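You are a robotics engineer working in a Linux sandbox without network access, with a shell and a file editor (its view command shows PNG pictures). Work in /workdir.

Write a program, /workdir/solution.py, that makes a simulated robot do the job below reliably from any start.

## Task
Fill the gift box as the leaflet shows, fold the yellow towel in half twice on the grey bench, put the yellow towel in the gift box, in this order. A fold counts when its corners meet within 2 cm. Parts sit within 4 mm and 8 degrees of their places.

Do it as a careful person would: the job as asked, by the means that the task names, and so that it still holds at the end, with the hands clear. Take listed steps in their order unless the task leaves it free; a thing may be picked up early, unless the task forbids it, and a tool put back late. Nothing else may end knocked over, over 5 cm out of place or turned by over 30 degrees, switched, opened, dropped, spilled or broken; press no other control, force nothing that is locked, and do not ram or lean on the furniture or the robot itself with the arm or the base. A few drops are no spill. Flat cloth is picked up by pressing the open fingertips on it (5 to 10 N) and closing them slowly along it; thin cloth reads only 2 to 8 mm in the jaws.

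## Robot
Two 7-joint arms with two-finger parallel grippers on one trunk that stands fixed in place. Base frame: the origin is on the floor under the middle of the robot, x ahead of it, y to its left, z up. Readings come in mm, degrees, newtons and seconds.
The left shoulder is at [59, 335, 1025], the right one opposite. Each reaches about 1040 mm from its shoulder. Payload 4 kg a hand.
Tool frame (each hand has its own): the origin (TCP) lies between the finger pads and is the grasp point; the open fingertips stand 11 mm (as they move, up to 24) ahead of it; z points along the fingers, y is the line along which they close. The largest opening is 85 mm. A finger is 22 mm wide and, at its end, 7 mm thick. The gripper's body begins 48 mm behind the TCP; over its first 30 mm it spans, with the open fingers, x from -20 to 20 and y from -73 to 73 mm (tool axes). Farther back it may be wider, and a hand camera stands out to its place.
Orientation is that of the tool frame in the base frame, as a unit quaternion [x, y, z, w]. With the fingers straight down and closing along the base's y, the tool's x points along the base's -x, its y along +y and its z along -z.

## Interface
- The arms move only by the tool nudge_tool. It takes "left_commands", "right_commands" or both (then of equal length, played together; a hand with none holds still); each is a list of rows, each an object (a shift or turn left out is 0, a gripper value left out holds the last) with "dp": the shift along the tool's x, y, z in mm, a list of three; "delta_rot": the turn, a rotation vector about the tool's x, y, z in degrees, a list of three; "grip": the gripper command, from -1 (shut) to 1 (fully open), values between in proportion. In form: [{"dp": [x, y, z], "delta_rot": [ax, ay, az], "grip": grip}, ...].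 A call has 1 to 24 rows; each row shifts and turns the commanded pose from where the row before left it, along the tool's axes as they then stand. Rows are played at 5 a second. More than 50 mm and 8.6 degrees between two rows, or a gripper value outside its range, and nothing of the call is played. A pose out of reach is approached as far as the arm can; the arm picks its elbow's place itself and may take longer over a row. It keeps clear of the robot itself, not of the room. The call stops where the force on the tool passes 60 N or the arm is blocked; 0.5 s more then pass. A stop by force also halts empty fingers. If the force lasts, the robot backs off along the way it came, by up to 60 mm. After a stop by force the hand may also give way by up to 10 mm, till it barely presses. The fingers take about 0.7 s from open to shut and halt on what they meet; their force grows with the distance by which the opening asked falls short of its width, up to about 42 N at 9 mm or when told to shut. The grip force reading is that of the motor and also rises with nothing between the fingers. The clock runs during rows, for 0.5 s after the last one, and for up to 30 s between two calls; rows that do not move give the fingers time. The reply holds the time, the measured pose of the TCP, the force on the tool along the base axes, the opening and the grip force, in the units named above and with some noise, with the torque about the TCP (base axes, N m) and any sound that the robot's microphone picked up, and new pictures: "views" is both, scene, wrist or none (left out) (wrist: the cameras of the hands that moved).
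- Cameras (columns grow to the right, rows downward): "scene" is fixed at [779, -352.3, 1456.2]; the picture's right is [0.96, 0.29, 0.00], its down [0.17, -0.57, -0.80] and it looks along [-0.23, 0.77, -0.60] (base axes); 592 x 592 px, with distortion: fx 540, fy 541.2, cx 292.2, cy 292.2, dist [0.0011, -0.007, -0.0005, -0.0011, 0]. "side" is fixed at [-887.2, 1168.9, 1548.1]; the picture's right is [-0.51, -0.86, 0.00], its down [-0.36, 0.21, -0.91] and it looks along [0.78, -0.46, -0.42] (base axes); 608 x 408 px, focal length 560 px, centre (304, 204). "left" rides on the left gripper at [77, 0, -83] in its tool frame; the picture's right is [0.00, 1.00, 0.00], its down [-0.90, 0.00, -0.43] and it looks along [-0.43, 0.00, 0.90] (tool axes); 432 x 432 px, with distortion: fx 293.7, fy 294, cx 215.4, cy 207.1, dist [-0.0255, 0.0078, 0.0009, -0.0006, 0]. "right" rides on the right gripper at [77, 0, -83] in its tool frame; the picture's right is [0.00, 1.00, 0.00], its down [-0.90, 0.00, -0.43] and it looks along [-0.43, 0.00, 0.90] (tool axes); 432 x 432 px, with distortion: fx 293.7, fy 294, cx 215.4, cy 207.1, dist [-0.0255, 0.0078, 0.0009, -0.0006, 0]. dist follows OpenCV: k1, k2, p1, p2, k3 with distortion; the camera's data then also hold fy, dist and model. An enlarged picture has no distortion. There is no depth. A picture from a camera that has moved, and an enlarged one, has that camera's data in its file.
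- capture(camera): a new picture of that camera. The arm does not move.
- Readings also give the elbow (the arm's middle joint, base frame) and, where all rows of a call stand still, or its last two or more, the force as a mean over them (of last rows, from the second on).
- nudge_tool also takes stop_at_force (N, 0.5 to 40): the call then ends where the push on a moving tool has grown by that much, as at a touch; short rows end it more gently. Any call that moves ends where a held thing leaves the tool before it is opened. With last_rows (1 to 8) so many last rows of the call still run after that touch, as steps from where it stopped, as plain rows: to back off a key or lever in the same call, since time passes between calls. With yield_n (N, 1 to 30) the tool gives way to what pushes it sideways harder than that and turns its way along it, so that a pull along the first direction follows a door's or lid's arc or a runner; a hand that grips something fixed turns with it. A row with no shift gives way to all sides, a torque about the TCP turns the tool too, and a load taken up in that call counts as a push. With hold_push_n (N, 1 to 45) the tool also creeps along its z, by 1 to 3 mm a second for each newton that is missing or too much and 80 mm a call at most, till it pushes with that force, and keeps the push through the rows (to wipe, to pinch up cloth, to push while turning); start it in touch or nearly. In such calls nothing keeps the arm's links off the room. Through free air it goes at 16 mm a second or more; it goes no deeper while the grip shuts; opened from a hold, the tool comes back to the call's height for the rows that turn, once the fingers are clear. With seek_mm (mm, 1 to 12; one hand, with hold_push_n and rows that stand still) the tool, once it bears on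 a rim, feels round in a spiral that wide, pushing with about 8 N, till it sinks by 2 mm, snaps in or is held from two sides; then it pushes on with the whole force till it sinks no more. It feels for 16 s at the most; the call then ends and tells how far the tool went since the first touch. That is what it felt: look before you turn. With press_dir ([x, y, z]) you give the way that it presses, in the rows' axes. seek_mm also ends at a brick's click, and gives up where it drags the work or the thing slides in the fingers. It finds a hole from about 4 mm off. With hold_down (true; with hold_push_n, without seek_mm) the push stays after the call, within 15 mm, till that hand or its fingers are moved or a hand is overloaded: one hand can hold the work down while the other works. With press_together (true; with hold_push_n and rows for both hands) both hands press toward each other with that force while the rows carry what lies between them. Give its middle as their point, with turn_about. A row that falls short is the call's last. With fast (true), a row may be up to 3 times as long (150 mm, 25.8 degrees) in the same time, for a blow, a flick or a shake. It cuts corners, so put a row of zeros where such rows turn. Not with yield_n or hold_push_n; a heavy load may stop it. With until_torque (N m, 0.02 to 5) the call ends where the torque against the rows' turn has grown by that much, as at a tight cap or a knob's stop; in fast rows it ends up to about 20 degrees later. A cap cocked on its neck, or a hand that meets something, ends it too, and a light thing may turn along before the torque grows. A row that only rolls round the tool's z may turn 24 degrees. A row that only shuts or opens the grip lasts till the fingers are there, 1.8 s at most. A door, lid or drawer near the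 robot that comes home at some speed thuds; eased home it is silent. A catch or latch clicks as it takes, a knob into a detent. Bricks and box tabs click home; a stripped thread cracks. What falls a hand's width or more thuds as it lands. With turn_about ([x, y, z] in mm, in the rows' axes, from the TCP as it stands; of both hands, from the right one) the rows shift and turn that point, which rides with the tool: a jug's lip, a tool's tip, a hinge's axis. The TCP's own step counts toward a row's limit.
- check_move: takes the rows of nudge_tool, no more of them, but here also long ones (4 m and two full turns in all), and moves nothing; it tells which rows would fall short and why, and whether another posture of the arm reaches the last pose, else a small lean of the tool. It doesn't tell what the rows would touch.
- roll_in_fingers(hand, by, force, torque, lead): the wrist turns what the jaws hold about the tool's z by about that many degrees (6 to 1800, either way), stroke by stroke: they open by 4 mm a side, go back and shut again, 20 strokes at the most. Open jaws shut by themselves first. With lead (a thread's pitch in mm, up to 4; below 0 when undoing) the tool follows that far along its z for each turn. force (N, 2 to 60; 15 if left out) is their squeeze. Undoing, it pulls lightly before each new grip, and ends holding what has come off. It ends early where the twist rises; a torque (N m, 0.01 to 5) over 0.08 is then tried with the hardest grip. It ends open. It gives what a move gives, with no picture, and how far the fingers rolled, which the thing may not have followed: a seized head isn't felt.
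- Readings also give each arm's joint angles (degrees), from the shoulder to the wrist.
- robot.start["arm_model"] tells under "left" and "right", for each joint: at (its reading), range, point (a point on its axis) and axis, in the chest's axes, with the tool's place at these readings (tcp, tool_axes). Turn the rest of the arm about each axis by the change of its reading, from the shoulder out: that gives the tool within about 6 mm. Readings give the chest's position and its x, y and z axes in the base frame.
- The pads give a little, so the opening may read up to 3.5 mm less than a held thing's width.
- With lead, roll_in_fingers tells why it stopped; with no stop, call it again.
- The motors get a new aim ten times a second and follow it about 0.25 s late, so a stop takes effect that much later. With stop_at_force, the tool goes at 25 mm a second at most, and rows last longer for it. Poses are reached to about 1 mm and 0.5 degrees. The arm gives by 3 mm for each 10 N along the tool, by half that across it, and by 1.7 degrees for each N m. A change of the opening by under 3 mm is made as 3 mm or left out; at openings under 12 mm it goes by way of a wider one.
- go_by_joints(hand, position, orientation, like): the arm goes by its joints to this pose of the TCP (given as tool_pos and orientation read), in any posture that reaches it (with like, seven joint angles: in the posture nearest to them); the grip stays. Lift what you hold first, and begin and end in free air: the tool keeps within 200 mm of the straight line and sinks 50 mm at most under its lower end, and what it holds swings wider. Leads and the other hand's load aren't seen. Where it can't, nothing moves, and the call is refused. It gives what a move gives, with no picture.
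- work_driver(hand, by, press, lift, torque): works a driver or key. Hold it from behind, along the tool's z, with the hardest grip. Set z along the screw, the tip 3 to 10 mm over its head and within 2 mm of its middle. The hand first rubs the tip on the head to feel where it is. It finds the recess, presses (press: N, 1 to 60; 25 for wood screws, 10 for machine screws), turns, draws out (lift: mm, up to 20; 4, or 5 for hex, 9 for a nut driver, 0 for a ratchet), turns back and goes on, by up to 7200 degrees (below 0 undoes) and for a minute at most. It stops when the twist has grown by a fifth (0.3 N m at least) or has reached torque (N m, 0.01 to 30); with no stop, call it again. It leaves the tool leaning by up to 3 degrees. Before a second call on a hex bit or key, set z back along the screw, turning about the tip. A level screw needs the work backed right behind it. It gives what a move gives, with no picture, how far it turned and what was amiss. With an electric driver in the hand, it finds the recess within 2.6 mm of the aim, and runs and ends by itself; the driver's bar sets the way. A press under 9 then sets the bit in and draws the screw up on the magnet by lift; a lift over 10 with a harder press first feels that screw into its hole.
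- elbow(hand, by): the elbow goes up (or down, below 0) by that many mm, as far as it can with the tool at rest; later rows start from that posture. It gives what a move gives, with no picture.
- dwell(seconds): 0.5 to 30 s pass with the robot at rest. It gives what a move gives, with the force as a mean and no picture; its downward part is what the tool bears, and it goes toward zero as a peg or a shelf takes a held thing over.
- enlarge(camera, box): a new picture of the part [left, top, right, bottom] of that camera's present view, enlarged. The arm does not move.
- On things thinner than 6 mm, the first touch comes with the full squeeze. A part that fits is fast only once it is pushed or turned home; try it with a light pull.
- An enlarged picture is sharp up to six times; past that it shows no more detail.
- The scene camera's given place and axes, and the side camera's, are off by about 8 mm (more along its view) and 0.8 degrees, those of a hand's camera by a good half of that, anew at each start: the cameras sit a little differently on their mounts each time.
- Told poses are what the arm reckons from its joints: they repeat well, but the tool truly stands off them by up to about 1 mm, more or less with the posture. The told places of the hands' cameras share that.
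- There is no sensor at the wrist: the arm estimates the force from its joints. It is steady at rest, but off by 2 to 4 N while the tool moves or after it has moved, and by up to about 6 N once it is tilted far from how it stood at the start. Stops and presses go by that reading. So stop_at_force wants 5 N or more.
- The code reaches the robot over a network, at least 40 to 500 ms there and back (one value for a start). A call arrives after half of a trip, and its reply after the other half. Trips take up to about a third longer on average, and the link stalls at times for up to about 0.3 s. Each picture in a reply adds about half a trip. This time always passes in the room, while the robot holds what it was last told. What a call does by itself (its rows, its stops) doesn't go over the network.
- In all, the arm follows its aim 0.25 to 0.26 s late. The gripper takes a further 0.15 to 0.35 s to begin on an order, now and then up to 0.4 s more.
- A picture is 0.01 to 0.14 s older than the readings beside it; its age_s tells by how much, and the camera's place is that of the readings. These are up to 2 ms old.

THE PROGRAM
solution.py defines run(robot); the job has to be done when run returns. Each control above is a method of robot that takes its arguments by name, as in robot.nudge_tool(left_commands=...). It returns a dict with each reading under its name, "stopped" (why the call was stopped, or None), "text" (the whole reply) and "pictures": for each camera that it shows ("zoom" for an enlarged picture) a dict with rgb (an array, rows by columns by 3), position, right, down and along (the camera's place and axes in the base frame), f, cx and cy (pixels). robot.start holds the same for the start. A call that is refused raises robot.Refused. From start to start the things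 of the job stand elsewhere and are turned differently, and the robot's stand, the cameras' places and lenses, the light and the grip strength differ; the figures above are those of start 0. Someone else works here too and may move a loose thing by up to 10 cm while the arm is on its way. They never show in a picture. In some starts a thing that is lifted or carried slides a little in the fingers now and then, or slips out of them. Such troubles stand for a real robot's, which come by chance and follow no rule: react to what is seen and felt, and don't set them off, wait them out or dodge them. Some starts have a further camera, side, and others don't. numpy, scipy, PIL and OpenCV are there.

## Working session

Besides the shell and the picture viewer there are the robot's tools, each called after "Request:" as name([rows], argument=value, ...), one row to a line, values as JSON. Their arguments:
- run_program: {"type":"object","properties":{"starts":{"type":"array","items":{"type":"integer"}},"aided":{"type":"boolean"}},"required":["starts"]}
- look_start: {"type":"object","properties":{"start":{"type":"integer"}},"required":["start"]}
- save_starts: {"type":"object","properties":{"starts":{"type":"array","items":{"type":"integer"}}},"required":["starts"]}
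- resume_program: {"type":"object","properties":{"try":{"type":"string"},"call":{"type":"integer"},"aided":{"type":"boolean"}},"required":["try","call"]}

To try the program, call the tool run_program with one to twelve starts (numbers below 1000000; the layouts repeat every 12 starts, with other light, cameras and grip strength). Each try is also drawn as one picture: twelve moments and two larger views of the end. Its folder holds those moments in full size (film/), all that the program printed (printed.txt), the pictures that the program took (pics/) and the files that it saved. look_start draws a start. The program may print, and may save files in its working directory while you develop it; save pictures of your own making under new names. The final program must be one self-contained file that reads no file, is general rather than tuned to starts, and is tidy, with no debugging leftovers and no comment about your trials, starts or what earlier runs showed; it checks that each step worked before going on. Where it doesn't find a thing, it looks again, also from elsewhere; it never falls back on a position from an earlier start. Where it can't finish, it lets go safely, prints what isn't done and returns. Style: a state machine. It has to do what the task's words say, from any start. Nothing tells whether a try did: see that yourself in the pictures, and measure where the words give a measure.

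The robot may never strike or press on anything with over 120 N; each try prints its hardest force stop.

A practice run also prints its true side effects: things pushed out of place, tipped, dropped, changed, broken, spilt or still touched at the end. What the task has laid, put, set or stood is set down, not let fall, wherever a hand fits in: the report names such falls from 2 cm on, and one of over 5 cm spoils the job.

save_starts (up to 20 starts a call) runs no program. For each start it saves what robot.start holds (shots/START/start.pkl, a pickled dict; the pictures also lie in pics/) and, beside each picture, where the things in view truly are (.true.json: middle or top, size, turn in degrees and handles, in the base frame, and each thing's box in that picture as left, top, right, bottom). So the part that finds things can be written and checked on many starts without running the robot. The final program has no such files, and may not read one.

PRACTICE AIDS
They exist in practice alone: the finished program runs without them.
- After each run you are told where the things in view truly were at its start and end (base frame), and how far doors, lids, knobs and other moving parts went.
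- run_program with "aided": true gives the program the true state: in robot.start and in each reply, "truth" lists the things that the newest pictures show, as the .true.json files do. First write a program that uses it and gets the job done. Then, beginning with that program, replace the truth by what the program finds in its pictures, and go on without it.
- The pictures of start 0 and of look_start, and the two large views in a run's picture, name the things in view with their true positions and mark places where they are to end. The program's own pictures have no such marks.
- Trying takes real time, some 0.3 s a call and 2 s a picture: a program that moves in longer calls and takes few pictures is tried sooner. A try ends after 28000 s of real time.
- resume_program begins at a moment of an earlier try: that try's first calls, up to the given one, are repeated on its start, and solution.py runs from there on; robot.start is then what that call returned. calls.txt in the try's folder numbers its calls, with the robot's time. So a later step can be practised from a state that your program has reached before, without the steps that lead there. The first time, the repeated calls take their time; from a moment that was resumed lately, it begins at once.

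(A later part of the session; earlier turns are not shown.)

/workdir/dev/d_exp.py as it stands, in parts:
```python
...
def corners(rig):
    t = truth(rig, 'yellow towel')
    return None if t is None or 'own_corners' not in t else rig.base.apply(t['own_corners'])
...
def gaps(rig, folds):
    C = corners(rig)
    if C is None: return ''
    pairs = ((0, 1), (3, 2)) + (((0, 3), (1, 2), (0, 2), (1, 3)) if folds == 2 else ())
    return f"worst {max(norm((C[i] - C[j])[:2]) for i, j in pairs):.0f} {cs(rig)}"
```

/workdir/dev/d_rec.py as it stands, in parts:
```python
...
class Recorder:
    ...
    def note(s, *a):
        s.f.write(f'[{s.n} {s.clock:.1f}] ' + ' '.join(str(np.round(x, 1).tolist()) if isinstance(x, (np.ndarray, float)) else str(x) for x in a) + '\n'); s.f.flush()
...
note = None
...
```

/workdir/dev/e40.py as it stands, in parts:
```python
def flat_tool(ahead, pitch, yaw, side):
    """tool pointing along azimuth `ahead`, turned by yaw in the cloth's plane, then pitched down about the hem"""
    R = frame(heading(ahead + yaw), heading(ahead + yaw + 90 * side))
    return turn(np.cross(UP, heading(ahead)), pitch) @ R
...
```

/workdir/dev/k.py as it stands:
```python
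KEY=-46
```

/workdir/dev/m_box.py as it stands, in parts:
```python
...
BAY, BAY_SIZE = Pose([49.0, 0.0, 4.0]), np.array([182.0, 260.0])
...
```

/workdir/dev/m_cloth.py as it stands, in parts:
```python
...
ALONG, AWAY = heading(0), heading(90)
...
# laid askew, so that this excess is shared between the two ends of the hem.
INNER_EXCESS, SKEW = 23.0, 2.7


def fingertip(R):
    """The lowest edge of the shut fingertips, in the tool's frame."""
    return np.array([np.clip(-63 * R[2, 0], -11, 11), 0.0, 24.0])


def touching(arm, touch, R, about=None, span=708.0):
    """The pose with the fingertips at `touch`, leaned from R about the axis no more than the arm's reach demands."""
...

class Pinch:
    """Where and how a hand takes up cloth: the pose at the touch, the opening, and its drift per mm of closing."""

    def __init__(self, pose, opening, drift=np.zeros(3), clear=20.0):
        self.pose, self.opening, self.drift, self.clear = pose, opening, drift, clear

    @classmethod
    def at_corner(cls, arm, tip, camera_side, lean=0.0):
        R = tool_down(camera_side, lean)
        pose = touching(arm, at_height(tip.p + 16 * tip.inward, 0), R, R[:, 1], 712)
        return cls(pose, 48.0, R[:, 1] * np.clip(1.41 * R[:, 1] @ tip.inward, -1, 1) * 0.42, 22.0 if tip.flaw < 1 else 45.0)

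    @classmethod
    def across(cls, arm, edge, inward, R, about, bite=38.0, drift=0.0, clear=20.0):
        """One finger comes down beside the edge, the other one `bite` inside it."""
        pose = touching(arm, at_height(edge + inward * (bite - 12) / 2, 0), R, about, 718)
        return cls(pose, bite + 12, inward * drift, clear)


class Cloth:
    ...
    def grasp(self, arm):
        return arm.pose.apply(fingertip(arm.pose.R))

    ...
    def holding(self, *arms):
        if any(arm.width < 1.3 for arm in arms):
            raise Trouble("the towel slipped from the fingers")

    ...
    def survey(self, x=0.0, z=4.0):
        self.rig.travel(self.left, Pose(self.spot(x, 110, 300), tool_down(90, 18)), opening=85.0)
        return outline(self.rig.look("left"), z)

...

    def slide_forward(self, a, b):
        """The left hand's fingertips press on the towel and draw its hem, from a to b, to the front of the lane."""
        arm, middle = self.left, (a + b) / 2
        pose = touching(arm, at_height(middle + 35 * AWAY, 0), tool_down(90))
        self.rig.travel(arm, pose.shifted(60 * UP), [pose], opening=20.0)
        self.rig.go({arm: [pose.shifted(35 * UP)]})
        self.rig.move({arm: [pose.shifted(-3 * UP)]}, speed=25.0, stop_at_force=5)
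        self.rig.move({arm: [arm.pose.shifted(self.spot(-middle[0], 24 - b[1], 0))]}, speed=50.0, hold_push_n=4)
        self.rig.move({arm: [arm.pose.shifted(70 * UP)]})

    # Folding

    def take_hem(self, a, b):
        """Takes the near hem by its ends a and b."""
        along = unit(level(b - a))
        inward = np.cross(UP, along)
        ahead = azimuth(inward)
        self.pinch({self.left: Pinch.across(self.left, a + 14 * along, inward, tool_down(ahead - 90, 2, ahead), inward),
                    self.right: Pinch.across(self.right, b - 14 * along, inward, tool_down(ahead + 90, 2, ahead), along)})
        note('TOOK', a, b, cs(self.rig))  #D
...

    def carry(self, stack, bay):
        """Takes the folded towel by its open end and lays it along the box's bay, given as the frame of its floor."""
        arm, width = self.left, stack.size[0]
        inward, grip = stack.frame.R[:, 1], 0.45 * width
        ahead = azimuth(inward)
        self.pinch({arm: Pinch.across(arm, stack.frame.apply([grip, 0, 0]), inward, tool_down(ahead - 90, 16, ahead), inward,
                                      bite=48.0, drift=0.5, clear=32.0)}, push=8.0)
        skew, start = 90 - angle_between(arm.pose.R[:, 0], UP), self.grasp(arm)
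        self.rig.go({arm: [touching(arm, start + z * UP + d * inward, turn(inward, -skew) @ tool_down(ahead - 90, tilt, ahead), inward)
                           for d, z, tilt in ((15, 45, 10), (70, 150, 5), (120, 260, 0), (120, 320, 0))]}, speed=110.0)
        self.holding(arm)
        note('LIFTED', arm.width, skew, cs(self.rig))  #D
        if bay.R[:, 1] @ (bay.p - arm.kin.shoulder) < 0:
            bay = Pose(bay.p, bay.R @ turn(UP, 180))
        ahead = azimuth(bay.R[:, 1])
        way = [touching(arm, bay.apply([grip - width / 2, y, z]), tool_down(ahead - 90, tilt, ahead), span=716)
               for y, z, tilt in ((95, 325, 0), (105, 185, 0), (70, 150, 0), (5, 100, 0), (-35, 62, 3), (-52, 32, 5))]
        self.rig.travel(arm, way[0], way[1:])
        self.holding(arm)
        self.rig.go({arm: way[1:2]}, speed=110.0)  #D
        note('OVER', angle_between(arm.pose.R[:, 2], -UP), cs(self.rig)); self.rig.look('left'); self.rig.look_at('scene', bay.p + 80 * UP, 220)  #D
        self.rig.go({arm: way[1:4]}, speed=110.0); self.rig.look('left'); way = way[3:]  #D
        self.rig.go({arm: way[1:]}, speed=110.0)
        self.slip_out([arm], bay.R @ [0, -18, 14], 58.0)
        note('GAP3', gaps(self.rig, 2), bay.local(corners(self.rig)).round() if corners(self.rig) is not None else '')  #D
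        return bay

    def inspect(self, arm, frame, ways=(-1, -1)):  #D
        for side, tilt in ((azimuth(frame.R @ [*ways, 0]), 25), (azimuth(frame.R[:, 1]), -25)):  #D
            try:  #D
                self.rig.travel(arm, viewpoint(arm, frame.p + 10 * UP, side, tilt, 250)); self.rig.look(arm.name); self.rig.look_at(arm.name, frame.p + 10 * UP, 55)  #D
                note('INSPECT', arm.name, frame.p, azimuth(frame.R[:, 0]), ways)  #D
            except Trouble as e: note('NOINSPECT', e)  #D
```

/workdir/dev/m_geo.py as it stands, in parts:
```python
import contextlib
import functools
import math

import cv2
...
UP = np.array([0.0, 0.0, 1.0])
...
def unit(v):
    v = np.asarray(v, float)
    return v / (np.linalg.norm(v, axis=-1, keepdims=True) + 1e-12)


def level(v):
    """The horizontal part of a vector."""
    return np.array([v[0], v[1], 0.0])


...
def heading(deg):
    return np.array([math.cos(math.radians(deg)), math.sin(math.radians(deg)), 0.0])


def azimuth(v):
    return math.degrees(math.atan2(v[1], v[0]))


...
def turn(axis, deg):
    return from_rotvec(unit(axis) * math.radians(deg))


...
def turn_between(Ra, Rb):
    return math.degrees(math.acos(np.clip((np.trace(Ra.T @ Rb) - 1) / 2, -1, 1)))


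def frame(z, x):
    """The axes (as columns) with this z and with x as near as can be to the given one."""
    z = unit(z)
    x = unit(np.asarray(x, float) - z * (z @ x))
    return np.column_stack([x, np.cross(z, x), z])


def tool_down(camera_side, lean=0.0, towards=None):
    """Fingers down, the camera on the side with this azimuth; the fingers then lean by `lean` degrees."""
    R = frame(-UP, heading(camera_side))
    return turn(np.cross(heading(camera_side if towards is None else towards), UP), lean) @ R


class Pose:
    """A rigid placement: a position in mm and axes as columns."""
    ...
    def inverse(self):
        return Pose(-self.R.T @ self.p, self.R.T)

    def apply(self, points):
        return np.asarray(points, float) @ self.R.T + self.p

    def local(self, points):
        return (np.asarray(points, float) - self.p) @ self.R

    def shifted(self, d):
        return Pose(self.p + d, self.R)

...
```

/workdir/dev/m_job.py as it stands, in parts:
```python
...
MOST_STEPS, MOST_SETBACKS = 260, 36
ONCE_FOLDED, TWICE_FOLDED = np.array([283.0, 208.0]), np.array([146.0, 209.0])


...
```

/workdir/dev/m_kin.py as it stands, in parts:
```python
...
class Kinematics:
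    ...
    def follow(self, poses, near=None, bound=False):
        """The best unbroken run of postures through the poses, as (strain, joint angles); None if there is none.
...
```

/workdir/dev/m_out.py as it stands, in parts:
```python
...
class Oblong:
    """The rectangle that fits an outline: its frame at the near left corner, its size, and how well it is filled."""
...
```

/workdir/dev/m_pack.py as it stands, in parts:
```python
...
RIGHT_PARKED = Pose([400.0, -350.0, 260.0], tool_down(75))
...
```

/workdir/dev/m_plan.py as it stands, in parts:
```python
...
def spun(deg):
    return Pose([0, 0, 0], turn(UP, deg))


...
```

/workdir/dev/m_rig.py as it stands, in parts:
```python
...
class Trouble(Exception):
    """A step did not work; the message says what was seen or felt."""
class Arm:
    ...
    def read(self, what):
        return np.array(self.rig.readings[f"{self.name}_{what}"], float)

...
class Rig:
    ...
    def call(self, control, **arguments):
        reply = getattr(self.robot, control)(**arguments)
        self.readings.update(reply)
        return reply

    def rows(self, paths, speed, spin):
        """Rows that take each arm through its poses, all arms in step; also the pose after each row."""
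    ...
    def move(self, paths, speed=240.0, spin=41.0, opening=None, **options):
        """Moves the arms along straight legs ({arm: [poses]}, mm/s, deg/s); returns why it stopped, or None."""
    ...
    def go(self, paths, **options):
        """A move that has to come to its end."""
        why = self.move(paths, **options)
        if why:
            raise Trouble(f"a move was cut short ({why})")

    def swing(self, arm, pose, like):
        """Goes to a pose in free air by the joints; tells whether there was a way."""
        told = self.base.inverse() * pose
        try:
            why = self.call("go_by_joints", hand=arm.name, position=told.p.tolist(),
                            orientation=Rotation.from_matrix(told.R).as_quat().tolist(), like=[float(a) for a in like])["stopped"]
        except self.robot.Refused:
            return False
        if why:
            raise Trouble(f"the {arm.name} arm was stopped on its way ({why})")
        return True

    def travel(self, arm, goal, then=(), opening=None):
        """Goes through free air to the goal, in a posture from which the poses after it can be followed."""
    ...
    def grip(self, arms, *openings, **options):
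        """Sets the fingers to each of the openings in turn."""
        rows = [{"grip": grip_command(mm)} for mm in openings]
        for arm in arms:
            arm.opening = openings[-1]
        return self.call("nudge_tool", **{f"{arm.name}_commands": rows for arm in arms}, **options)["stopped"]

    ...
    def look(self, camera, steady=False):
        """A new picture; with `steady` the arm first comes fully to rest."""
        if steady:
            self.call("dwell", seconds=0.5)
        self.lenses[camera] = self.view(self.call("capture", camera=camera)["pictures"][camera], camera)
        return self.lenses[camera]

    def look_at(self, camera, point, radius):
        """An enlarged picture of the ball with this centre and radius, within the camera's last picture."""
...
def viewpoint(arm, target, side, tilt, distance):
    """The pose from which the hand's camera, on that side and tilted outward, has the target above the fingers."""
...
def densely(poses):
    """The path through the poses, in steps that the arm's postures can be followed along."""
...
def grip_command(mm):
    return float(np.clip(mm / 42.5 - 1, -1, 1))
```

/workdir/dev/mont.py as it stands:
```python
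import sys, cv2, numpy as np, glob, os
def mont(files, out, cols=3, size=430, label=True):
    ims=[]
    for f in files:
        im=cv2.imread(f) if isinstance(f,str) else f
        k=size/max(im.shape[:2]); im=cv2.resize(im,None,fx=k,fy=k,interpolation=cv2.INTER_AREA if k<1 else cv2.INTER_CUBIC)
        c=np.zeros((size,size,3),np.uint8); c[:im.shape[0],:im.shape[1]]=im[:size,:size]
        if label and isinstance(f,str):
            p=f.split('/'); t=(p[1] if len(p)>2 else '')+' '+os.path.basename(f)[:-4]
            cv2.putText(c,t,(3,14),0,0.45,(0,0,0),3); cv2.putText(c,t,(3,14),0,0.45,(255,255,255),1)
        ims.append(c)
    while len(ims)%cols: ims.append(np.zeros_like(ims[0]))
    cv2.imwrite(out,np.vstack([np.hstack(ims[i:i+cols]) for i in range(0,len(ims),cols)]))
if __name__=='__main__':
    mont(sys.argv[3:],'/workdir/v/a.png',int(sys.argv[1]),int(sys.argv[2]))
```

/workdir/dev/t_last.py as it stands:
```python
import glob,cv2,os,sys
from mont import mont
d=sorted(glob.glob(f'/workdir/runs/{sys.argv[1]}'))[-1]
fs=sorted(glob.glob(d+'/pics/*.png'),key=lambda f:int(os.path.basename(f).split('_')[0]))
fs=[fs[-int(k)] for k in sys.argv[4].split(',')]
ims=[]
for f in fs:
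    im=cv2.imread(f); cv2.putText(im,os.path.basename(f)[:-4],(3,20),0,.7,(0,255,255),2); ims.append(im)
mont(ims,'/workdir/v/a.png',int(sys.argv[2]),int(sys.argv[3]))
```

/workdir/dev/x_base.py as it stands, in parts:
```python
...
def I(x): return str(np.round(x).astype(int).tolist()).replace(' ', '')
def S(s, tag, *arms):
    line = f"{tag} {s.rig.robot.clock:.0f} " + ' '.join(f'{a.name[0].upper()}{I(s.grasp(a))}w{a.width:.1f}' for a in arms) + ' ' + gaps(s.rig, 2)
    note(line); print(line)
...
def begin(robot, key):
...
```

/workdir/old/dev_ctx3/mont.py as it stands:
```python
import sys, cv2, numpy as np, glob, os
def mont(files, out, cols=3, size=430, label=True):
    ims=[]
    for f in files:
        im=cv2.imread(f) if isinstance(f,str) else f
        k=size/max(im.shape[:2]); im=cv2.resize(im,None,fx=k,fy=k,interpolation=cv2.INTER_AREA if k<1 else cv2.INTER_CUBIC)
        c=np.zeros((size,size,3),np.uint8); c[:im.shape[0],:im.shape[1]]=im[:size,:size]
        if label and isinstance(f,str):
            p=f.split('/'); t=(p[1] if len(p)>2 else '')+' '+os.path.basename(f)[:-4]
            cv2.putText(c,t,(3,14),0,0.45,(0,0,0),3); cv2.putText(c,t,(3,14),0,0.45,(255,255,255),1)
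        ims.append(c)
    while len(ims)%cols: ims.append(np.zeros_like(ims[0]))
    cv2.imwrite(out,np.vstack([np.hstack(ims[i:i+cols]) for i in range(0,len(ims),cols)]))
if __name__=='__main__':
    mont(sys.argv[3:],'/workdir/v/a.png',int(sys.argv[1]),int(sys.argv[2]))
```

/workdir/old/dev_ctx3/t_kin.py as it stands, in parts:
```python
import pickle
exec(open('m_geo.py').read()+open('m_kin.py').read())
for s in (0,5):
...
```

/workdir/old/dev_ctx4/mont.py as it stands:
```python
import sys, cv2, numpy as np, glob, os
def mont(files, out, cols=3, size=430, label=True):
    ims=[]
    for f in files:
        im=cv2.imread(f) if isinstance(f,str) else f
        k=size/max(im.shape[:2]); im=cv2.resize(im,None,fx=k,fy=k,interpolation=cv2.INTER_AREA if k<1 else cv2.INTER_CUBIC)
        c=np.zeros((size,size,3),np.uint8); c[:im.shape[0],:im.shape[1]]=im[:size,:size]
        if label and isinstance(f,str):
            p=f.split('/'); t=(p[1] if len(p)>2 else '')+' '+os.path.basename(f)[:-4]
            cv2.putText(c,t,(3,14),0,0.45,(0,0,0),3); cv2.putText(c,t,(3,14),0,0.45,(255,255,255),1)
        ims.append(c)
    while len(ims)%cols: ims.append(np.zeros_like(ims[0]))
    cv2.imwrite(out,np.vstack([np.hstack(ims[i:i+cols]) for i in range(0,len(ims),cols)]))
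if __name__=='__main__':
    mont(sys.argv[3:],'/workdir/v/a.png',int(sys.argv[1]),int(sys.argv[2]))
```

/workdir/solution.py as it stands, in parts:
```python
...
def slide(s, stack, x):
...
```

```bash
cd /workdir/dev; python3 - <<'E'
s=open('m_rig.py').read()
s=s.replace('''    def swing(self, arm, pose, like):''','''    def reaches(self, arm, poses):
        """Whether the arm can follow these poses from where it is, by the robot's own check."""
        reply = self.robot.check_move(**{f"{arm.name}_commands": self.rows({arm: poses}, np.inf, np.inf)[0][arm]})
        note('REACHES', reply["text"][:200])  #D
        return "fall short" not in reply["text"]

    def swing(self, arm, pose, like):''')
open('m_rig.py','w').write(s)
s=open('m_cloth.py').read()
a=s.index('    def carry(self, stack, bay):'); b=s.index('    def inspect(')
s=s[:a]+'''    # Carrying

    def slide_to_edge(self, stack):
        """Slides the folded towel until its open end stands out over the bench's edge, where fingers fit round it."""
        self.slide(stack.frame * Pose([stack.size[0] / 2, 0, 0]), Pose([min(self.bounds[1] - 97, 150), -OVERHANG, 0]), 85.0, 70.0)

    def ways_into(self, bay, x):
        """The hand's ways from the hem at x into the bay, best first: the frame it lays along, and its poses."""
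        arm, ways = self.left, []
        for end, yaw, side in itertools.product((bay, bay * spun(180)), range(-20, 31, 10), (-1, 1)):
            places = [(Pose([x, 0, 0]), ALONG, step) for step in LIFTING]
            about = unit(np.cross(level(end.p - arm.kin.shoulder), UP)) + 2 * end.R[:, 0]
            places += [(end * Pose([HOLD - TWICE_FOLDED[0] / 2, 0, 0]), about, step) for step in LAYING]
            wished = [place.R @ flat_tool(pitch, yaw, side) for place, _, (_, _, pitch) in places]
            with contextlib.suppress(Trouble):
                poses = [touching(arm, place.apply([0, y, z]), R, about, 714) for (place, about, (y, z, _)), R in zip(places, wished)]
                run = arm.kin.follow(densely([poses[0].shifted([0, -45, -20]), *poses]), arm.joints)
                if run:
                    ways.append((run[0] + 6 * max(turn_between(pose.R, R) for pose, R in zip(poses, wished)) + abs(yaw), end, poses))
        return [way[1:] for way in sorted(ways, key=lambda way: way[0])]

    def take_stack(self, stack, bay):
        """Grips all layers of the overhanging hem by their faces; returns the frame to lay along and the way there."""
        arm, rig = self.left, self.rig
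        for end, (grip, *way) in self.ways_into(bay, stack.frame.apply([HOLD, 0, 0])[0])[:6]:
            wide = grip.shifted(4 * AWAY - 22 * upward(grip))
            rig.travel(arm, wide.shifted(-55 * AWAY), [wide], opening=85.0)
            if rig.reaches(arm, [wide, grip, *way]):
                rig.look('left'); rig.look_at('left', stack.frame.p + 12 * UP, 45)  #D
                rig.go({arm: [wide]}, speed=60.0)
                step = (grip.R.T @ (grip.p - wide.p) / 5).tolist()
                rig.call("nudge_tool", left_commands=[{"dp": step, "grip": grip_command(mm)} for mm in np.linspace(72, 20, 5)] + [{"grip": -1}])
                arm.opening = 0.0
                note('STACK', arm.width, gaps(rig, 2))  #D
                self.holding(arm)
                return end, way
        raise Trouble("the arm finds no way to carry the towel")

    def lay_in(self, end, way):
        """Lets the folded towel hang from the fingers, and lays it along the bay with its closed end first."""
        arm, rig = self.left, self.rig
        for leg in (way[:len(LIFTING) - 1], way[len(LIFTING) - 1:len(LIFTING)], way[len(LIFTING):]):
            rig.go({arm: leg}, speed=120.0, spin=30.0)
            note('LEG', arm.width, self.grasp(arm).round(), gaps(rig, 2))  #D
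            self.holding(arm)
        rig.look('scene'); rig.look_at('scene', end.p, 170)  #D
        rig.move({arm: [arm.pose.shifted(d * upward(arm.pose)) for d in (8, 14)]}, speed=40.0, opening=38.0)
        rig.move({arm: [arm.pose.shifted(end.R @ step) for step in ([0, -28, 10], [0, -45, 70])]}, speed=50.0)
        note('GAP3', gaps(rig, 2), end.local(corners(rig)).round() if corners(rig) is not None else '')  #D

'''+s[b:]
a=s.index('    def slide_forward('); b=s.index('    # Folding\n')
s=s[:a]+'''    def slide(self, hem, goal, inside, opening):
        """The left hand's fingertips press lightly on the towel, this far inside its hem, and take the hem to the goal."""
        arm = self.left
        pose = touching(arm, hem.apply([0, inside, 0]), hem.R @ tool_down(90))
        self.rig.travel(arm, pose.shifted(85 * UP), [pose], opening=opening)
        self.rig.go({arm: [pose.shifted(38 * UP)]})
        self.rig.move({arm: [pose.shifted(-10 * UP)]}, speed=25.0, stop_at_force=5)
        self.rig.move({arm: [goal * hem.inverse() * arm.pose]}, speed=80.0)
        self.rig.move({arm: [arm.pose.shifted(70 * UP)]})

'''+s[a:b]+s[b:]
s=s.replace('''INNER_EXCESS, SKEW = 23.0, 2.7
''','''INNER_EXCESS, SKEW = 23.0, 2.7
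ONCE_FOLDED, TWICE_FOLDED = np.array([283.0, 208.0]), np.array([146.0, 209.0])
# The folded towel is gripped this far from its corners, with its hem standing out this far over the bench's edge.
HOLD, OVERHANG = 58.0, 32.0
# The fingertips' way with it as (y, z, pitch): up from the bench's edge, and down along the bay.
LIFTING = ((3, 18, 28), (15, 48, 45), (53, 98, 65), (113, 153, 80), (163, 218, 88), (163, 300, 88))
LAYING = ((92, 300, 88), (100, 180, 88), (72, 148, 85), (5, 95, 75), (-40, 56, 65), (-60, 32, 55))
''')
s=s.replace('''class Pinch:''','''def flat_tool(pitch, yaw, side):
    """Fingers that close on the faces of level cloth: pointing along y but for the yaw, then pitched down."""
    return turn(ALONG, -pitch) @ frame(heading(90 + yaw), heading(90 + yaw + 90 * side))


def upward(pose):
    """The way along the closing line from the lower finger to the upper one."""
    return pose.R[:, 1] * np.sign(pose.R[2, 1])


class Pinch:''')
open('m_cloth.py','w').write(s)
s=open('m_job.py').read()
s=s.replace("ONCE_FOLDED, TWICE_FOLDED = np.array([283.0, 208.0]), np.array([146.0, 209.0])\n","")
open('m_job.py','w').write(s)
s=open('m_geo.py').read()
s=s.replace("import functools\n","import functools\nimport itertools\n")
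open('m_geo.py','w').write(s)
E
cat > x3.py <<'E'
def run(robot):
    s = begin(robot, KEY); rig = s.rig; S(s, 'START')
    rig.travel(s.right, RIGHT_PARKED); stack = Oblong(s.survey(-70, 14.0))
    s.slide_to_edge(stack)
    ring = s.survey(90, 14.0); stack = Oblong(ring); print(I(stack.frame.p), I(stack.size), round(azimuth(stack.frame.R[:, 0]), 1)); S(s, 'SEEN')
    end, way = s.take_stack(stack, s.box * BAY); S(s, 'GRIP', s.left)
    s.lay_in(end, way); S(s, 'LAID')
    rig.travel(s.left, viewpoint(s.left, end.p, 90, -17, 400)); rig.look('left')
E
./mx x3.py k.py
```

```text
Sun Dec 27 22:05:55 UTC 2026
```

Request:
resume_program(try="035_start1", call=121, aided=true)

```text
start 1: the program ran to its end; ended at 315 s after 28 calls; force stops 0; side effects: none; picture: runs/040_start1/film.png
truly, at the start (base frame, mm): gift box middle [783.0, 183.0, 758.0], turned -46.0 degrees; orange souvenir cup middle [462.0, 789.0, 760.0], turned -38.0 degrees; green sticker roll middle [330.0, 659.0, 772.0], turned 119.0 degrees; purple pin box middle [298.0, 603.0, 774.0], turned 140.0 degrees; pink bead box middle [378.0, 694.0, 779.0], turned -62.0 degrees; red face paint stick middle [367.0, 776.0, 775.0], turned -134.0 degrees; blue face paint stick middle [188.0, 590.0, 775.0], turned 135.0 degrees; black face paint stick middle [373.0, 600.0, 784.0], turned -135.0 degrees; teal face paint stick middle [290.0, 468.0, 775.0], turned -145.0 degrees; yellow towel middle [572.0, 416.0, 771.0], its own corners [[503.0, 330.0, 743.0], [582.0, 407.0, 743.0], [622.0, 511.0, 753.0], [535.0, 372.0, 808.0]], 17% lying open; grey bench top [948.0, 325.0, 740.0], turned -45.0 degrees; gift box top [817.0, 148.0, 744.0], turned -46.0 degrees; keepsake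 board middle [343.0, 633.0, 751.0], turned -45.0 degrees; leaflet middle [766.0, 615.0, 873.0], turned -48.0 degrees
truly, at the end (base frame, mm): gift box middle [783.0, 183.0, 758.0], turned -46.0 degrees; orange souvenir cup middle [462.0, 789.0, 760.0], turned -38.0 degrees; green sticker roll middle [330.0, 659.0, 772.0], turned 119.0 degrees; purple pin box middle [298.0, 603.0, 774.0], turned 140.0 degrees; pink bead box middle [412.0, 665.0, 768.0], turned -135.0 degrees; red face paint stick middle [367.0, 776.0, 775.0], turned -134.0 degrees; blue face paint stick middle [188.0, 590.0, 775.0], turned 135.0 degrees; black face paint stick middle [378.0, 618.0, 772.0], turned 153.0 degrees; teal face paint stick middle [313.0, 495.0, 750.0], turned 134.0 degrees; yellow towel middle [824.0, 151.0, 758.0], its own corners [[718.0, 141.0, 779.0], [704.0, 145.0, 770.0], [708.0, 147.0, 758.0], [712.0, 137.0, 751.0]], 26% lying open; grey bench top [948.0, 325.0, 740.0], turned -45.0 degrees; gift box top [817.0, 148.0, 744.0], turned -46.0 degrees
START 0  worst 18 [[-65,63,29],[-78,51,18],[-77,54,7],[-69,51,3]]
[78,-38,0] [144,216] 0.4
SEEN 273  worst 19 [[88,-17,28],[76,-31,16],[77,-26,4],[86,-28,-1]]
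GRIP 283 L[137,2,17]w9.6 worst 18 [[89,-12,33],[79,-28,24],[81,-26,12],[92,-28,8]]
LAID 302  worst 15 [[408,97,39],[395,90,30],[397,95,18],[407,90,11]]
```

```bash
cd /workdir/dev; ./lg 040 'REACH\|LEG\|GAP\|REFUS\|STACK' 220; python3 t_last.py '040*' 4 400 5,4,2,1
```

```text
== runs/040_start1
[13 277.5] REACHES every row is in reach
[17 283.2] STACK 9.6 worst 18 [[89,-12,33],[79,-28,24],[81,-26,12],[92,-28,8]]
[18 288] LEG 9.6 [134,164,300] worst 48 [[101,188,324],[80,170,328],[83,148,322],[97,140,320]]
[19 291.8] LEG 9.6 [460,264,301] worst 37 [[417,271,321],[402,253,318],[409,240,305],[421,234,304]]
[20 295.9] LEG 9.6 [457,116,35] worst 30 [[414,112,56],[400,101,57],[403,97,45],[424,84,32]]
[24 301.6] GAP3 worst 15 [[408,97,39],[395,90,30],[397,95,18],[407,90,11]] [[-64,-76,35],[-77,-83,26],[-75,-79,14],[-65,-83,7]]
```

View /workdir/v/a.png

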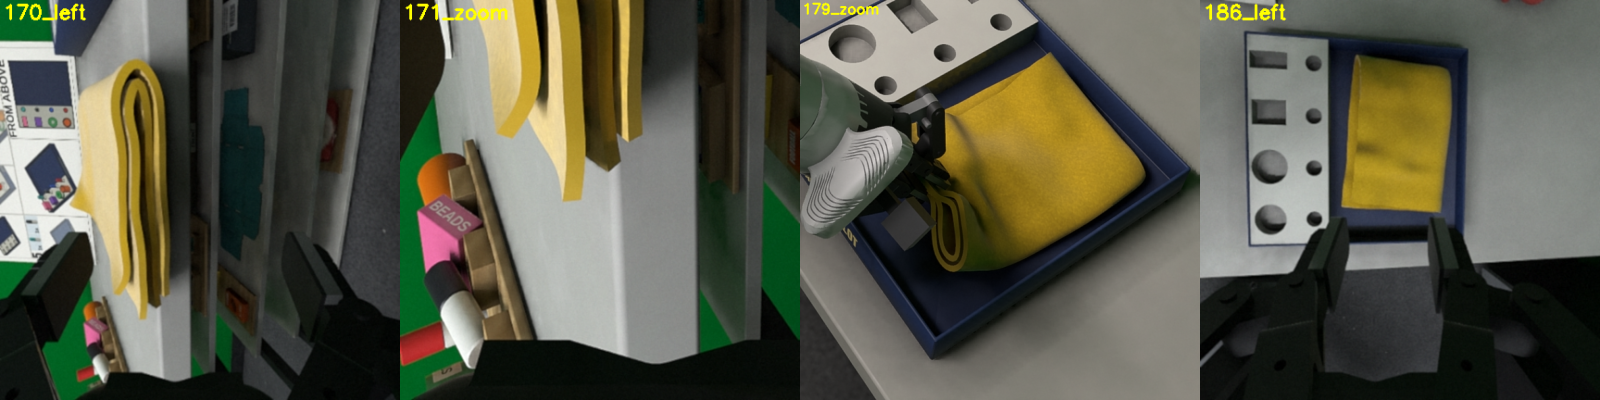

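```bash
cd /workdir/dev; ./lo 036_start28 324 700 190 'INSPECT\|Traceback\|^  \|^$' | sed 's/ True$//' | cut -c1-175
```

```text
[324 442.1] BOARD 50189.7 [0.08,0.03]
[324 442.1] LANE -61.1 [-237.6,103.9]
[328 450.4] NEAR None [[32,63,3],[27,173,3],[-25,273,10],[25,119,71]]
[328 450.4] TIPS (45,294 f0.9 d382 c2[-70,-21,6]) (-22,279 f1.2 d386 c2[-3,-6,6]) (78,97 f6.3 d210 c0[-46,-33,-1]) (59,67 f6.7 d193 c0[-28,-4,-1]) (78,200 f14.7 d293 c1[-51,-2
[332 458.9] PINCH left w 2.9 [31,266,18] lean 0.4 c2[-57,21,0]
[340 472.3] TIPS (-127,54 f0.1 d297 c0[-1,1,-1])
[344 480.2] PINCH right w 4.4 [-115,80,2] lean 30.4 c0[3,-9,2]
[348 492.8] TAUT 295.4 452.8 None 2.9 3.9 [[81,51,442],[-99,88,427],[-311,78,462],[-96,80,269]]
[354 504.7] TIPS (-68,128 f0.4 d211 c3[-1,0,-1])
[358 513.5] PINCH left w 3.9 [-54,158,3] lean 14.8 c3[5,-6,0]
[361 523] TAUT 190 225.6 stopped 3.6 3.9 [[76,51,440],[74,147,69],[-182,119,71],[-146,69,439]]
[369 540.5] NEAR [[-194.5,33.4,4],[83.4,41.2,4]] [[78,150,20],[83,45,3],[-196,35,3],[-187,148,11]]
[375 556.1] PINCH left w 9.9 [-181,49,4] lean 2.4 c2[-14,-4,1]
[375 556.1] PINCH right w 11.7 [68,57,3] lean 12.3 c1[14,-2,0]
[375 556.1] TOOK [-194.5,33.4,4] [83.4,41.2,4] [[78,151,20],[82,54,3],[-194,45,5],[-186,131,9]]
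[380 567.4] CORNER left []
[384 576.3] CORNER left []
[384 576.3] TROUBLE fold_once the towel's lower half does not lie flat
[392 594.6] NEAR None [[42,98,19],[-7,-1,3],[-209,-43,-22],[-216,49,9]]
[392 594.6] TIPS (-7,-1 f0.2 d190 c1[0,1,-1]) (29,250 f1.3 d346 c0[13,-152,15]) (47,99 f8.6 d218 c0[-5,-1,15]) (-222,27 f15.2 d370 c3[6,22,5])
[396 605.3] PINCH left w 3.6 [-13,14,3] lean 0.1 c1[3,-10,13]
[404 617.2] TIPS (-50,-0 f0.6 d220 c3[1,0,-1])
[408 625.3] PINCH right w 4.4 [-32,23,2] lean 15.4 c3[3,-11,7]
[411 635.8] TAUT 346.2 455.8 None 3.6 3.9 [[4,54,335],[-380,56,452],[-237,35,230],[83,49,439]]
[417 649.2] TIPS (-208,60 f0.2 d360 c2[0,-1,2]) (38,142 f0.5 d130 c0[-3,2,1])
[423 659] NEAR None [[33,138,3],[-305,254,46],[-208,59,6],[96,206,19]]
[423 659] TIPS (35,138 f0 d251 c0[-2,1,-1]) (-209,60 f0.1 d367 c2[1,-1,2])
[427 669.1] PINCH left w 3.9 [29,153,2] lean 0.1 c0[5,-14,14]
[435 681.9] TIPS (-73,38 f0.2 d249 c2[0,1,-1])
[439 690.3] PINCH right w 8.8 [-55,63,1] lean 23.2 c2[3,-11,2]
[443 703.5] TAUT 309.6 457.2 None 3.9 5.2 [[-383,54,453],[-45,83,233],[86,51,439],[-130,29,400]]
[449 716.9] TIPS (-29,88 f0.2 d207 c1[0,1,0])
[453 726] PINCH left w 3.9 [-18,118,2] lean 15.2 c1[8,-8,4]
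[456 734] TAUT 190 222.7 stopped 3.6 5.2 [[-148,155,63],[-144,63,440],[82,50,440],[112,102,85]]
[464 750.1] NEAR [[-172,30.5,4],[104.2,67.6,4]] [[-173,32,4],[-184,150,23],[80,148,11],[100,71,9]]
[471 760] NEAR None [[-203,8,4],[-197,126,22],[61,91,11],[70,11,8]]
[471 760] TIPS (72,11 f0.3 d161 c3[-2,1,4]) (-201,260 f1.6 d465 c1[4,-135,18]) (81,261 f1.6 d347 c2[-20,-170,7])
[475 769.9] PINCH left w 3.9 [62,23,3] lean 0.3 c3[9,-11,12]
[483 781.9] TIPS (-28,-5 f0 d204 c1[1,0,-1])
[487 790.9] PINCH right w 3.9 [-12,17,3] lean 13.2 c1[3,-11,3]
[490 800.1] TAUT 354.3 457 None 3.6 3.9 [[-238,54,227],[86,50,438],[-7,67,304],[-382,51,451]]
[496 812.6] TIPS (-209,64 f0.5 d360 c0[1,-1,-1]) (24,120 f0.2 d154 c2[-1,1,-1])
[502 820.9] NEAR None [[-208,63,3],[97,209,5],[21,119,3],[-322,295,34]]
[506 831.2] PINCH left w 8.1 [-127,213,7] lean 0.4 c2[122,-102,-4]
[512 841.3] TIPS (0,123 f0.6 d252 c1[-1,2,0])
[516 866] PINCH right w 3.9 [2,145,0] lean 34.3 c1[3,-8,4]
[519 875.7] TAUT 190 273.9 stopped 7.5 4.4 [[-221,9,288],[81,50,444],[-105,30,342],[-200,76,221]]
[526 890.6] TIPS (-182,170 f1.2 d340 c0[18,7,-1]) (51,119 f0.2 d219 c2[-7,4,22])
[532 898.6] NEAR None [[-165,177,3],[-13,230,19],[39,116,3],[-173,209,6]]
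[532 898.6] TIPS (40,115 f0.1 d232 c2[-1,1,-1]) (-183,170 f1.1 d396 c0[18,6,-1]) (-185,322 f1.3 d500 c3[12,-113,2]) (-206,231 f3.4 d449 c3[33,-22,2])
[536 908.4] PINCH left w 3.9 [40,131,3] lean 0.3 c2[0,-16,15]
[544 921.1] TIPS (-36,39 f0.1 d224 c0[-1,2,-1])
[548 929.6] PINCH right w 4.4 [-25,61,3] lean 21.7 c0[2,-11,1]
[552 942.2] TAUT 313.3 452.1 None 3.9 4.4 [[82,51,438],[-132,134,401],[-380,53,455],[-45,75,231]]
[556 953.4] real 2907.3
```

```bash
cd /workdir/dev; ./cc 036_start28 361 385 | grep -v 'cap\|enl'; for s in 26 32 33; do echo == $s; ./lo 036_start$s 280 700 150 'INSPECT\|Traceback\|^  \|^$\|CORNER\|HEM \|BOX\|OBLONG\|LIFTED\|OVER\|INSIDE\|HOLD\|IN \|TAKE\|GRIP\|SITS\|HELD\|EDGES\|LOW\|GAP' | sed 's/ True$//' | cut -c1-140; done
```

```text
== 26
[283 398.8] BOARD 49504.1 [0.14,0.02]
[283 398.8] LANE -10 [-238.8,175.9]
[286 405] NEAR None [[-16,95,4],[-21,206,2],[-66,307,13],[-23,159,72]]
[286 405] TIPS (-10,331 f0.5 d445 c2[-57,-24,9]) (-130,172 f2 d395 c1[109,34,-2]) (-69,313 f2.3 d457 c2[3,-6,9]) (12,99 f3.6 d257 c0[-28,-4,
[290 412.5] PINCH left w 2.9 [-22,302,17] lean 0.6 c2[-45,17,3]
[298 426.4] TIPS (-85,31 f0.5 d296 c0[-1,2,-1])
[302 434.5] PINCH right w 6.4 [-76,56,1] lean 23 c0[1,-12,4]
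[306 447.3] TAUT 320.4 452.1 None 2.9 4.5 [[130,46,441],[-198,92,257],[-280,94,448],[-48,77,281]]
[312 458.6] TIPS (-161,153 f0.4 d332 c1[1,2,-1]) (-8,134 f0.5 d202 c3[1,2,-1])
[316 466.7] PINCH left w 3.8 [5,164,2] lean 15 c3[7,-6,3]
[319 474.6] TAUT 190 224.7 stopped 3.5 3.8 [[125,48,441],[139,51,93],[-107,164,73],[-98,68,442]]
[327 489.1] NEAR [[-140.2,33.1,4],[139.7,38.9,4]] [[129,147,11],[139,43,3],[-139,34,3],[-135,147,9]]
[333 504] PINCH left w 4.8 [-125,47,4] lean 2.5 c2[-12,-1,1]
[333 504] PINCH right w 3.8 [125,57,2] lean 9.8 c1[12,-1,1]
[333 504] TOOK [-140.2,33.1,4] [139.7,38.9,4] [[129,138,11],[137,56,3],[-137,46,5],[-134,128,9]]
[373 568] PINCH left w 8 [102,235,4] lean 7.2 c0[-5,-178,0]
[373 568] PINCH right w 6.7 [94,66,4] lean 21.5 c0[3,-8,0]
[373 568] TOOK [[97,58,4],[98,54,28],[-151,63,8],[-144,59,3]]
[392 605.1] PINCH left w 9.9 [-100,102,8] lean 20.8 c3[-35,-25,-4] False
[414 639.3] real 1605.2
== 32
[336 545.1] BOARD 49419.9 [0.1,0.01]
[336 545.1] LANE 0.2 [-295.9,200.2]
[339 552.6] NEAR None [[-35,152,3],[-45,258,2],[-103,359,19],[-33,203,63]]
[339 552.6] TIPS (-148,239 f2.5 d457 c1[103,19,-2]) (-7,160 f3.9 d312 c0[-29,-8,-1])
[343 563.7] PINCH left w 2.3 [-128,228,5] lean 0.2 c3[47,-19,64]
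[347 574.2] TIPS (-63,18 f0.7 d283 c0[54,34,13]) (46,33 f3.4 d208 c0[-55,19,13])
[351 583.4] PINCH right w 4.6 [-49,41,6] lean 18.9 c0[35,10,1]
[355 596.6] TAUT 196.3 321.6 stopped 2.3 4.2 [[97,69,378],[92,43,296],[-1,68,201],[-170,111,382]]
[362 609.8] TIPS (72,156 f0 d209 c2[1,1,-1]) (173,170 f7.3 d183 c1[6,24,24])
[363 612.7]   ! ['left hand out of reach,approached as far as the arm can: row 8 (row 8: the arm would meet the other arm; short by 24 mm an
[367 619] TROUBLE spread a move was cut short (stopped in row 3 (right hand): the arm was blocked (hand on the other arm); the commanded pos
[376 636] NEAR None [[194,148,3],[130,167,31],[40,148,3],[-2,274,3]]
[376 636] TIPS (-19,123 f0.7 d296 c2[60,25,-1]) (-6,277 f0.9 d402 c3[4,-3,-1])
[381 654.9] PINCH left w 8.7 [-10,138,5] lean 0.7 c2[49,10,-2]
[385 663.8] TIPS (-3,34 f0.2 d241 c3[-2,1,-1])
[389 674.3] PINCH right w 4.2 [-0,55,2] lean 18.2 c3[-1,-14,1]
[394 690.7] TAUT 190 386.5 stopped 8.4 4.2 [[-69,62,350],[-196,21,315],[-127,78,177],[134,45,436]]
[401 704] TIPS (-116,65 f0.2 d350 c2[0,1,-1])
[407 713.8] NEAR None [[21,177,8],[-95,194,8],[-115,66,3],[43,291,26]]
[407 713.8] TIPS (-116,65 f0 d341 c2[1,1,-1]) (154,312 f0.8 d394 c3[-111,-21,22]) (-198,220 f1.7 d481 c1[103,-26,4]) (131,188 f2.5 d284 c0[-
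[411 724.2] PINCH left w 4.2 [-110,81,3] lean 0.5 c2[-3,-11,17]
[419 736.9] TIPS (65,14 f0.1 d188 c0[-1,0,0])
[423 747.3] PINCH right w 4.6 [61,33,1] lean 11.4 c0[4,-14,17]
[426 758.4] TAUT 343.9 457.3 None 4.2 4.6 [[147,42,451],[-175,89,232],[-320,54,457],[25,72,238]]
[432 771.1] TIPS (-145,89 f0.3 d345 c1[1,2,-1]) (48,85 f0.8 d199 c3[-1,2,-1])
[436 780.1] PINCH left w 3.4 [55,111,2] lean 14.9 c3[5,-6,2]
[439 790.6] TAUT 190 239.7 stopped 3.4 4.6 [[142,42,451],[170,114,95],[-90,59,59],[-98,69,440]]
[447 807.7] NEAR [[-105.4,39.6,4],[171.7,65.8,4]] [[116,155,8],[170,69,3],[-106,44,3],[-132,153,3]]
[454 819] NEAR [[-140.7,18.3,4],[135,6.8,4]] [[93,101,8],[134,10,3],[-141,25,3],[-151,136,3]]
[460 836.9] PINCH left w 4.6 [-126,33,3] lean 2.5 c2[-13,0,2]
[460 836.9] PINCH right w 4.6 [121,22,4] lean 4.1 c1[11,-2,2]
[460 836.9] TOOK [-140.7,18.3,4] [135,6.8,4] [[94,88,8],[132,20,6],[-139,32,5],[-153,115,3]]
[500 909.4] PINCH left w 8 [114,228,5] lean 6.9 c0[-6,-178,-2]
[500 909.4] PINCH right w 8 [106,58,5] lean 21.5 c0[2,-9,-2]
[500 909.4] TOOK [[108,49,3],[109,46,28],[-138,56,8],[-133,47,3]]
[519 949.5] PINCH left w 10.3 [-88,86,8] lean 20.7 c3[-43,-28,-5] False
[541 989.1] real 2595.3
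== 33
[310 543.3] BOARD 49643.9 [0.07,0.03]
[310 543.3] LANE 6.1 [-143.9,184.1]
[313 550.1] NEAR None [[100,105,3],[112,211,3],[54,321,3],[44,66,3]]
[313 550.1] TIPS (44,62 f1.2 d226 c3[-1,3,-1]) (134,101 f3.5 d215 c0[-34,4,-1]) (54,320 f6.3 d420 c2[1,1,-1])
[317 563.3] PINCH left w 4.2 [44,79,3] lean 0.2 c3[0,-17,4]
[325 577.7] TIPS (-77,81 f2.9 d321 c2[2,-3,1]) (-52,71 f4.5 d297 c2[-23,7,1])
[329 599.3] PINCH right w 6.8 [-58,94,3] lean 28.5 c2[-3,-2,6]
[333 611.8] TAUT 287.8 386.6 stopped 3.4 5.3 [[-110,83,266],[145,78,196],[136,58,445],[-256,51,443]]
[340 625.3] TIPS 
[346 634.3] NEAR None [[-49,237,3],[173,83,3],[157,215,8],[-159,259,54]]
[346 634.3] TIPS 
[350 650.1] PINCH left w 5.3 [7,218,4] lean 0.4 c0[-49,17,-1]
[356 662.1] TIPS (19,83 f3 d253 c0[-1,2,-1]) (54,104 f6.3 d245 c1[-5,-2,-1])
[360 679.4] PINCH right w 3.4 [12,106,2] lean 25.9 c0[7,-14,-1]
[363 687.6] TAUT 190 214.5 stopped 5.3 2.7 [[-44,30,209],[150,70,413],[51,56,256],[-118,90,248]]
[370 701.3] TIPS (-93,181 f2.3 d322 c3[9,70,-1]) (-17,156 f0.2 d271 c0[0,2,-1])
[374 711.6] PINCH left w 5.3 [-20,176,2] lean 15.2 c0[9,-9,2]
[378 726.1] TAUT 234.2 374.7 stopped 4.9 2.7 [[-232,66,439],[168,77,433],[155,75,179],[-252,71,203]]
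[385 741] TIPS 
[391 750.3] NEAR None [[-165,269,32],[98,308,13],[194,87,3],[-216,114,24]]
[391 750.3] TIPS (100,309 f1.4 d399 c1[-1,-1,9])
[395 761] PINCH left w 4.9 [107,279,6] lean 0.3 c1[1,2,-1]
[403 776.1] TIPS (72,4 f2.8 d186 c3[-26,-23,-1])
[407 787.1] PINCH right w 6.1 [42,2,4] lean 7.5 c3[0,-16,-1]
[410 797.8] TAUT 368 454.8 None 4.9 5.7 [[26,38,307],[-306,68,439],[-169,59,227],[146,65,426]]
[416 812.2] TIPS (71,111 f0.2 d170 c0[0,2,-1])
[420 822.5] PINCH left w 5.3 [80,140,3] lean 14.8 c0[9,-9,1]
[423 831.6] TAUT 190 204.1 stopped 4.6 5.7 [[-60,66,438],[-55,66,68],[143,-31,104],[142,66,426]]
[431 849.4] NEAR [[-102.6,54.8,4],[176.2,57.6,4]] [[-105,145,7],[-100,63,12],[174,60,5],[104,110,12]]
[438 861] NEAR [[-136.2,41.3,4],[138.3,4.7,4]] [[-125,133,7],[-132,50,12],[137,9,5],[74,66,13]]
[444 883.3] PINCH left w 3.4 [-121,54,3] lean 2.7 c1[0,-1,20]
[444 883.3] PINCH right w 6.1 [126,24,2] lean 4.9 c2[12,-4,4]
[444 883.3] TOOK [-136.2,41.3,4] [138.3,4.7,4] [[-129,114,7],[-121,54,23],[138,20,6],[74,59,13]]
[483 960.5] PINCH left w 7.6 [119,246,5] lean 7 c3[4,-177,-1]
[483 960.5] PINCH right w 7.2 [120,74,3] lean 21.6 c3[2,-5,1]
[483 960.5] TOOK [[-119,53,3],[-124,61,16],[120,60,20],[122,69,4]]
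[504 1009.7] PINCH left w 10.3 [-73,96,10] lean 17.1 c0[-46,-19,-1] False
[526 1052.1] real 2794.8Traceback (most recent call last):
  File "/workdir/dev/./cc", line 13, in <module>
    R=BENCH.R.T@Rotation.from_quat(r[h+'_orientation']).as_matrix(); p=BENCH.local(r[h+'_tool_pos'])+R@[np.clip(-63*R[2,0],-11,11),0,24]
      ^^^^^
NameError: name 'BENCH' is not defined
```

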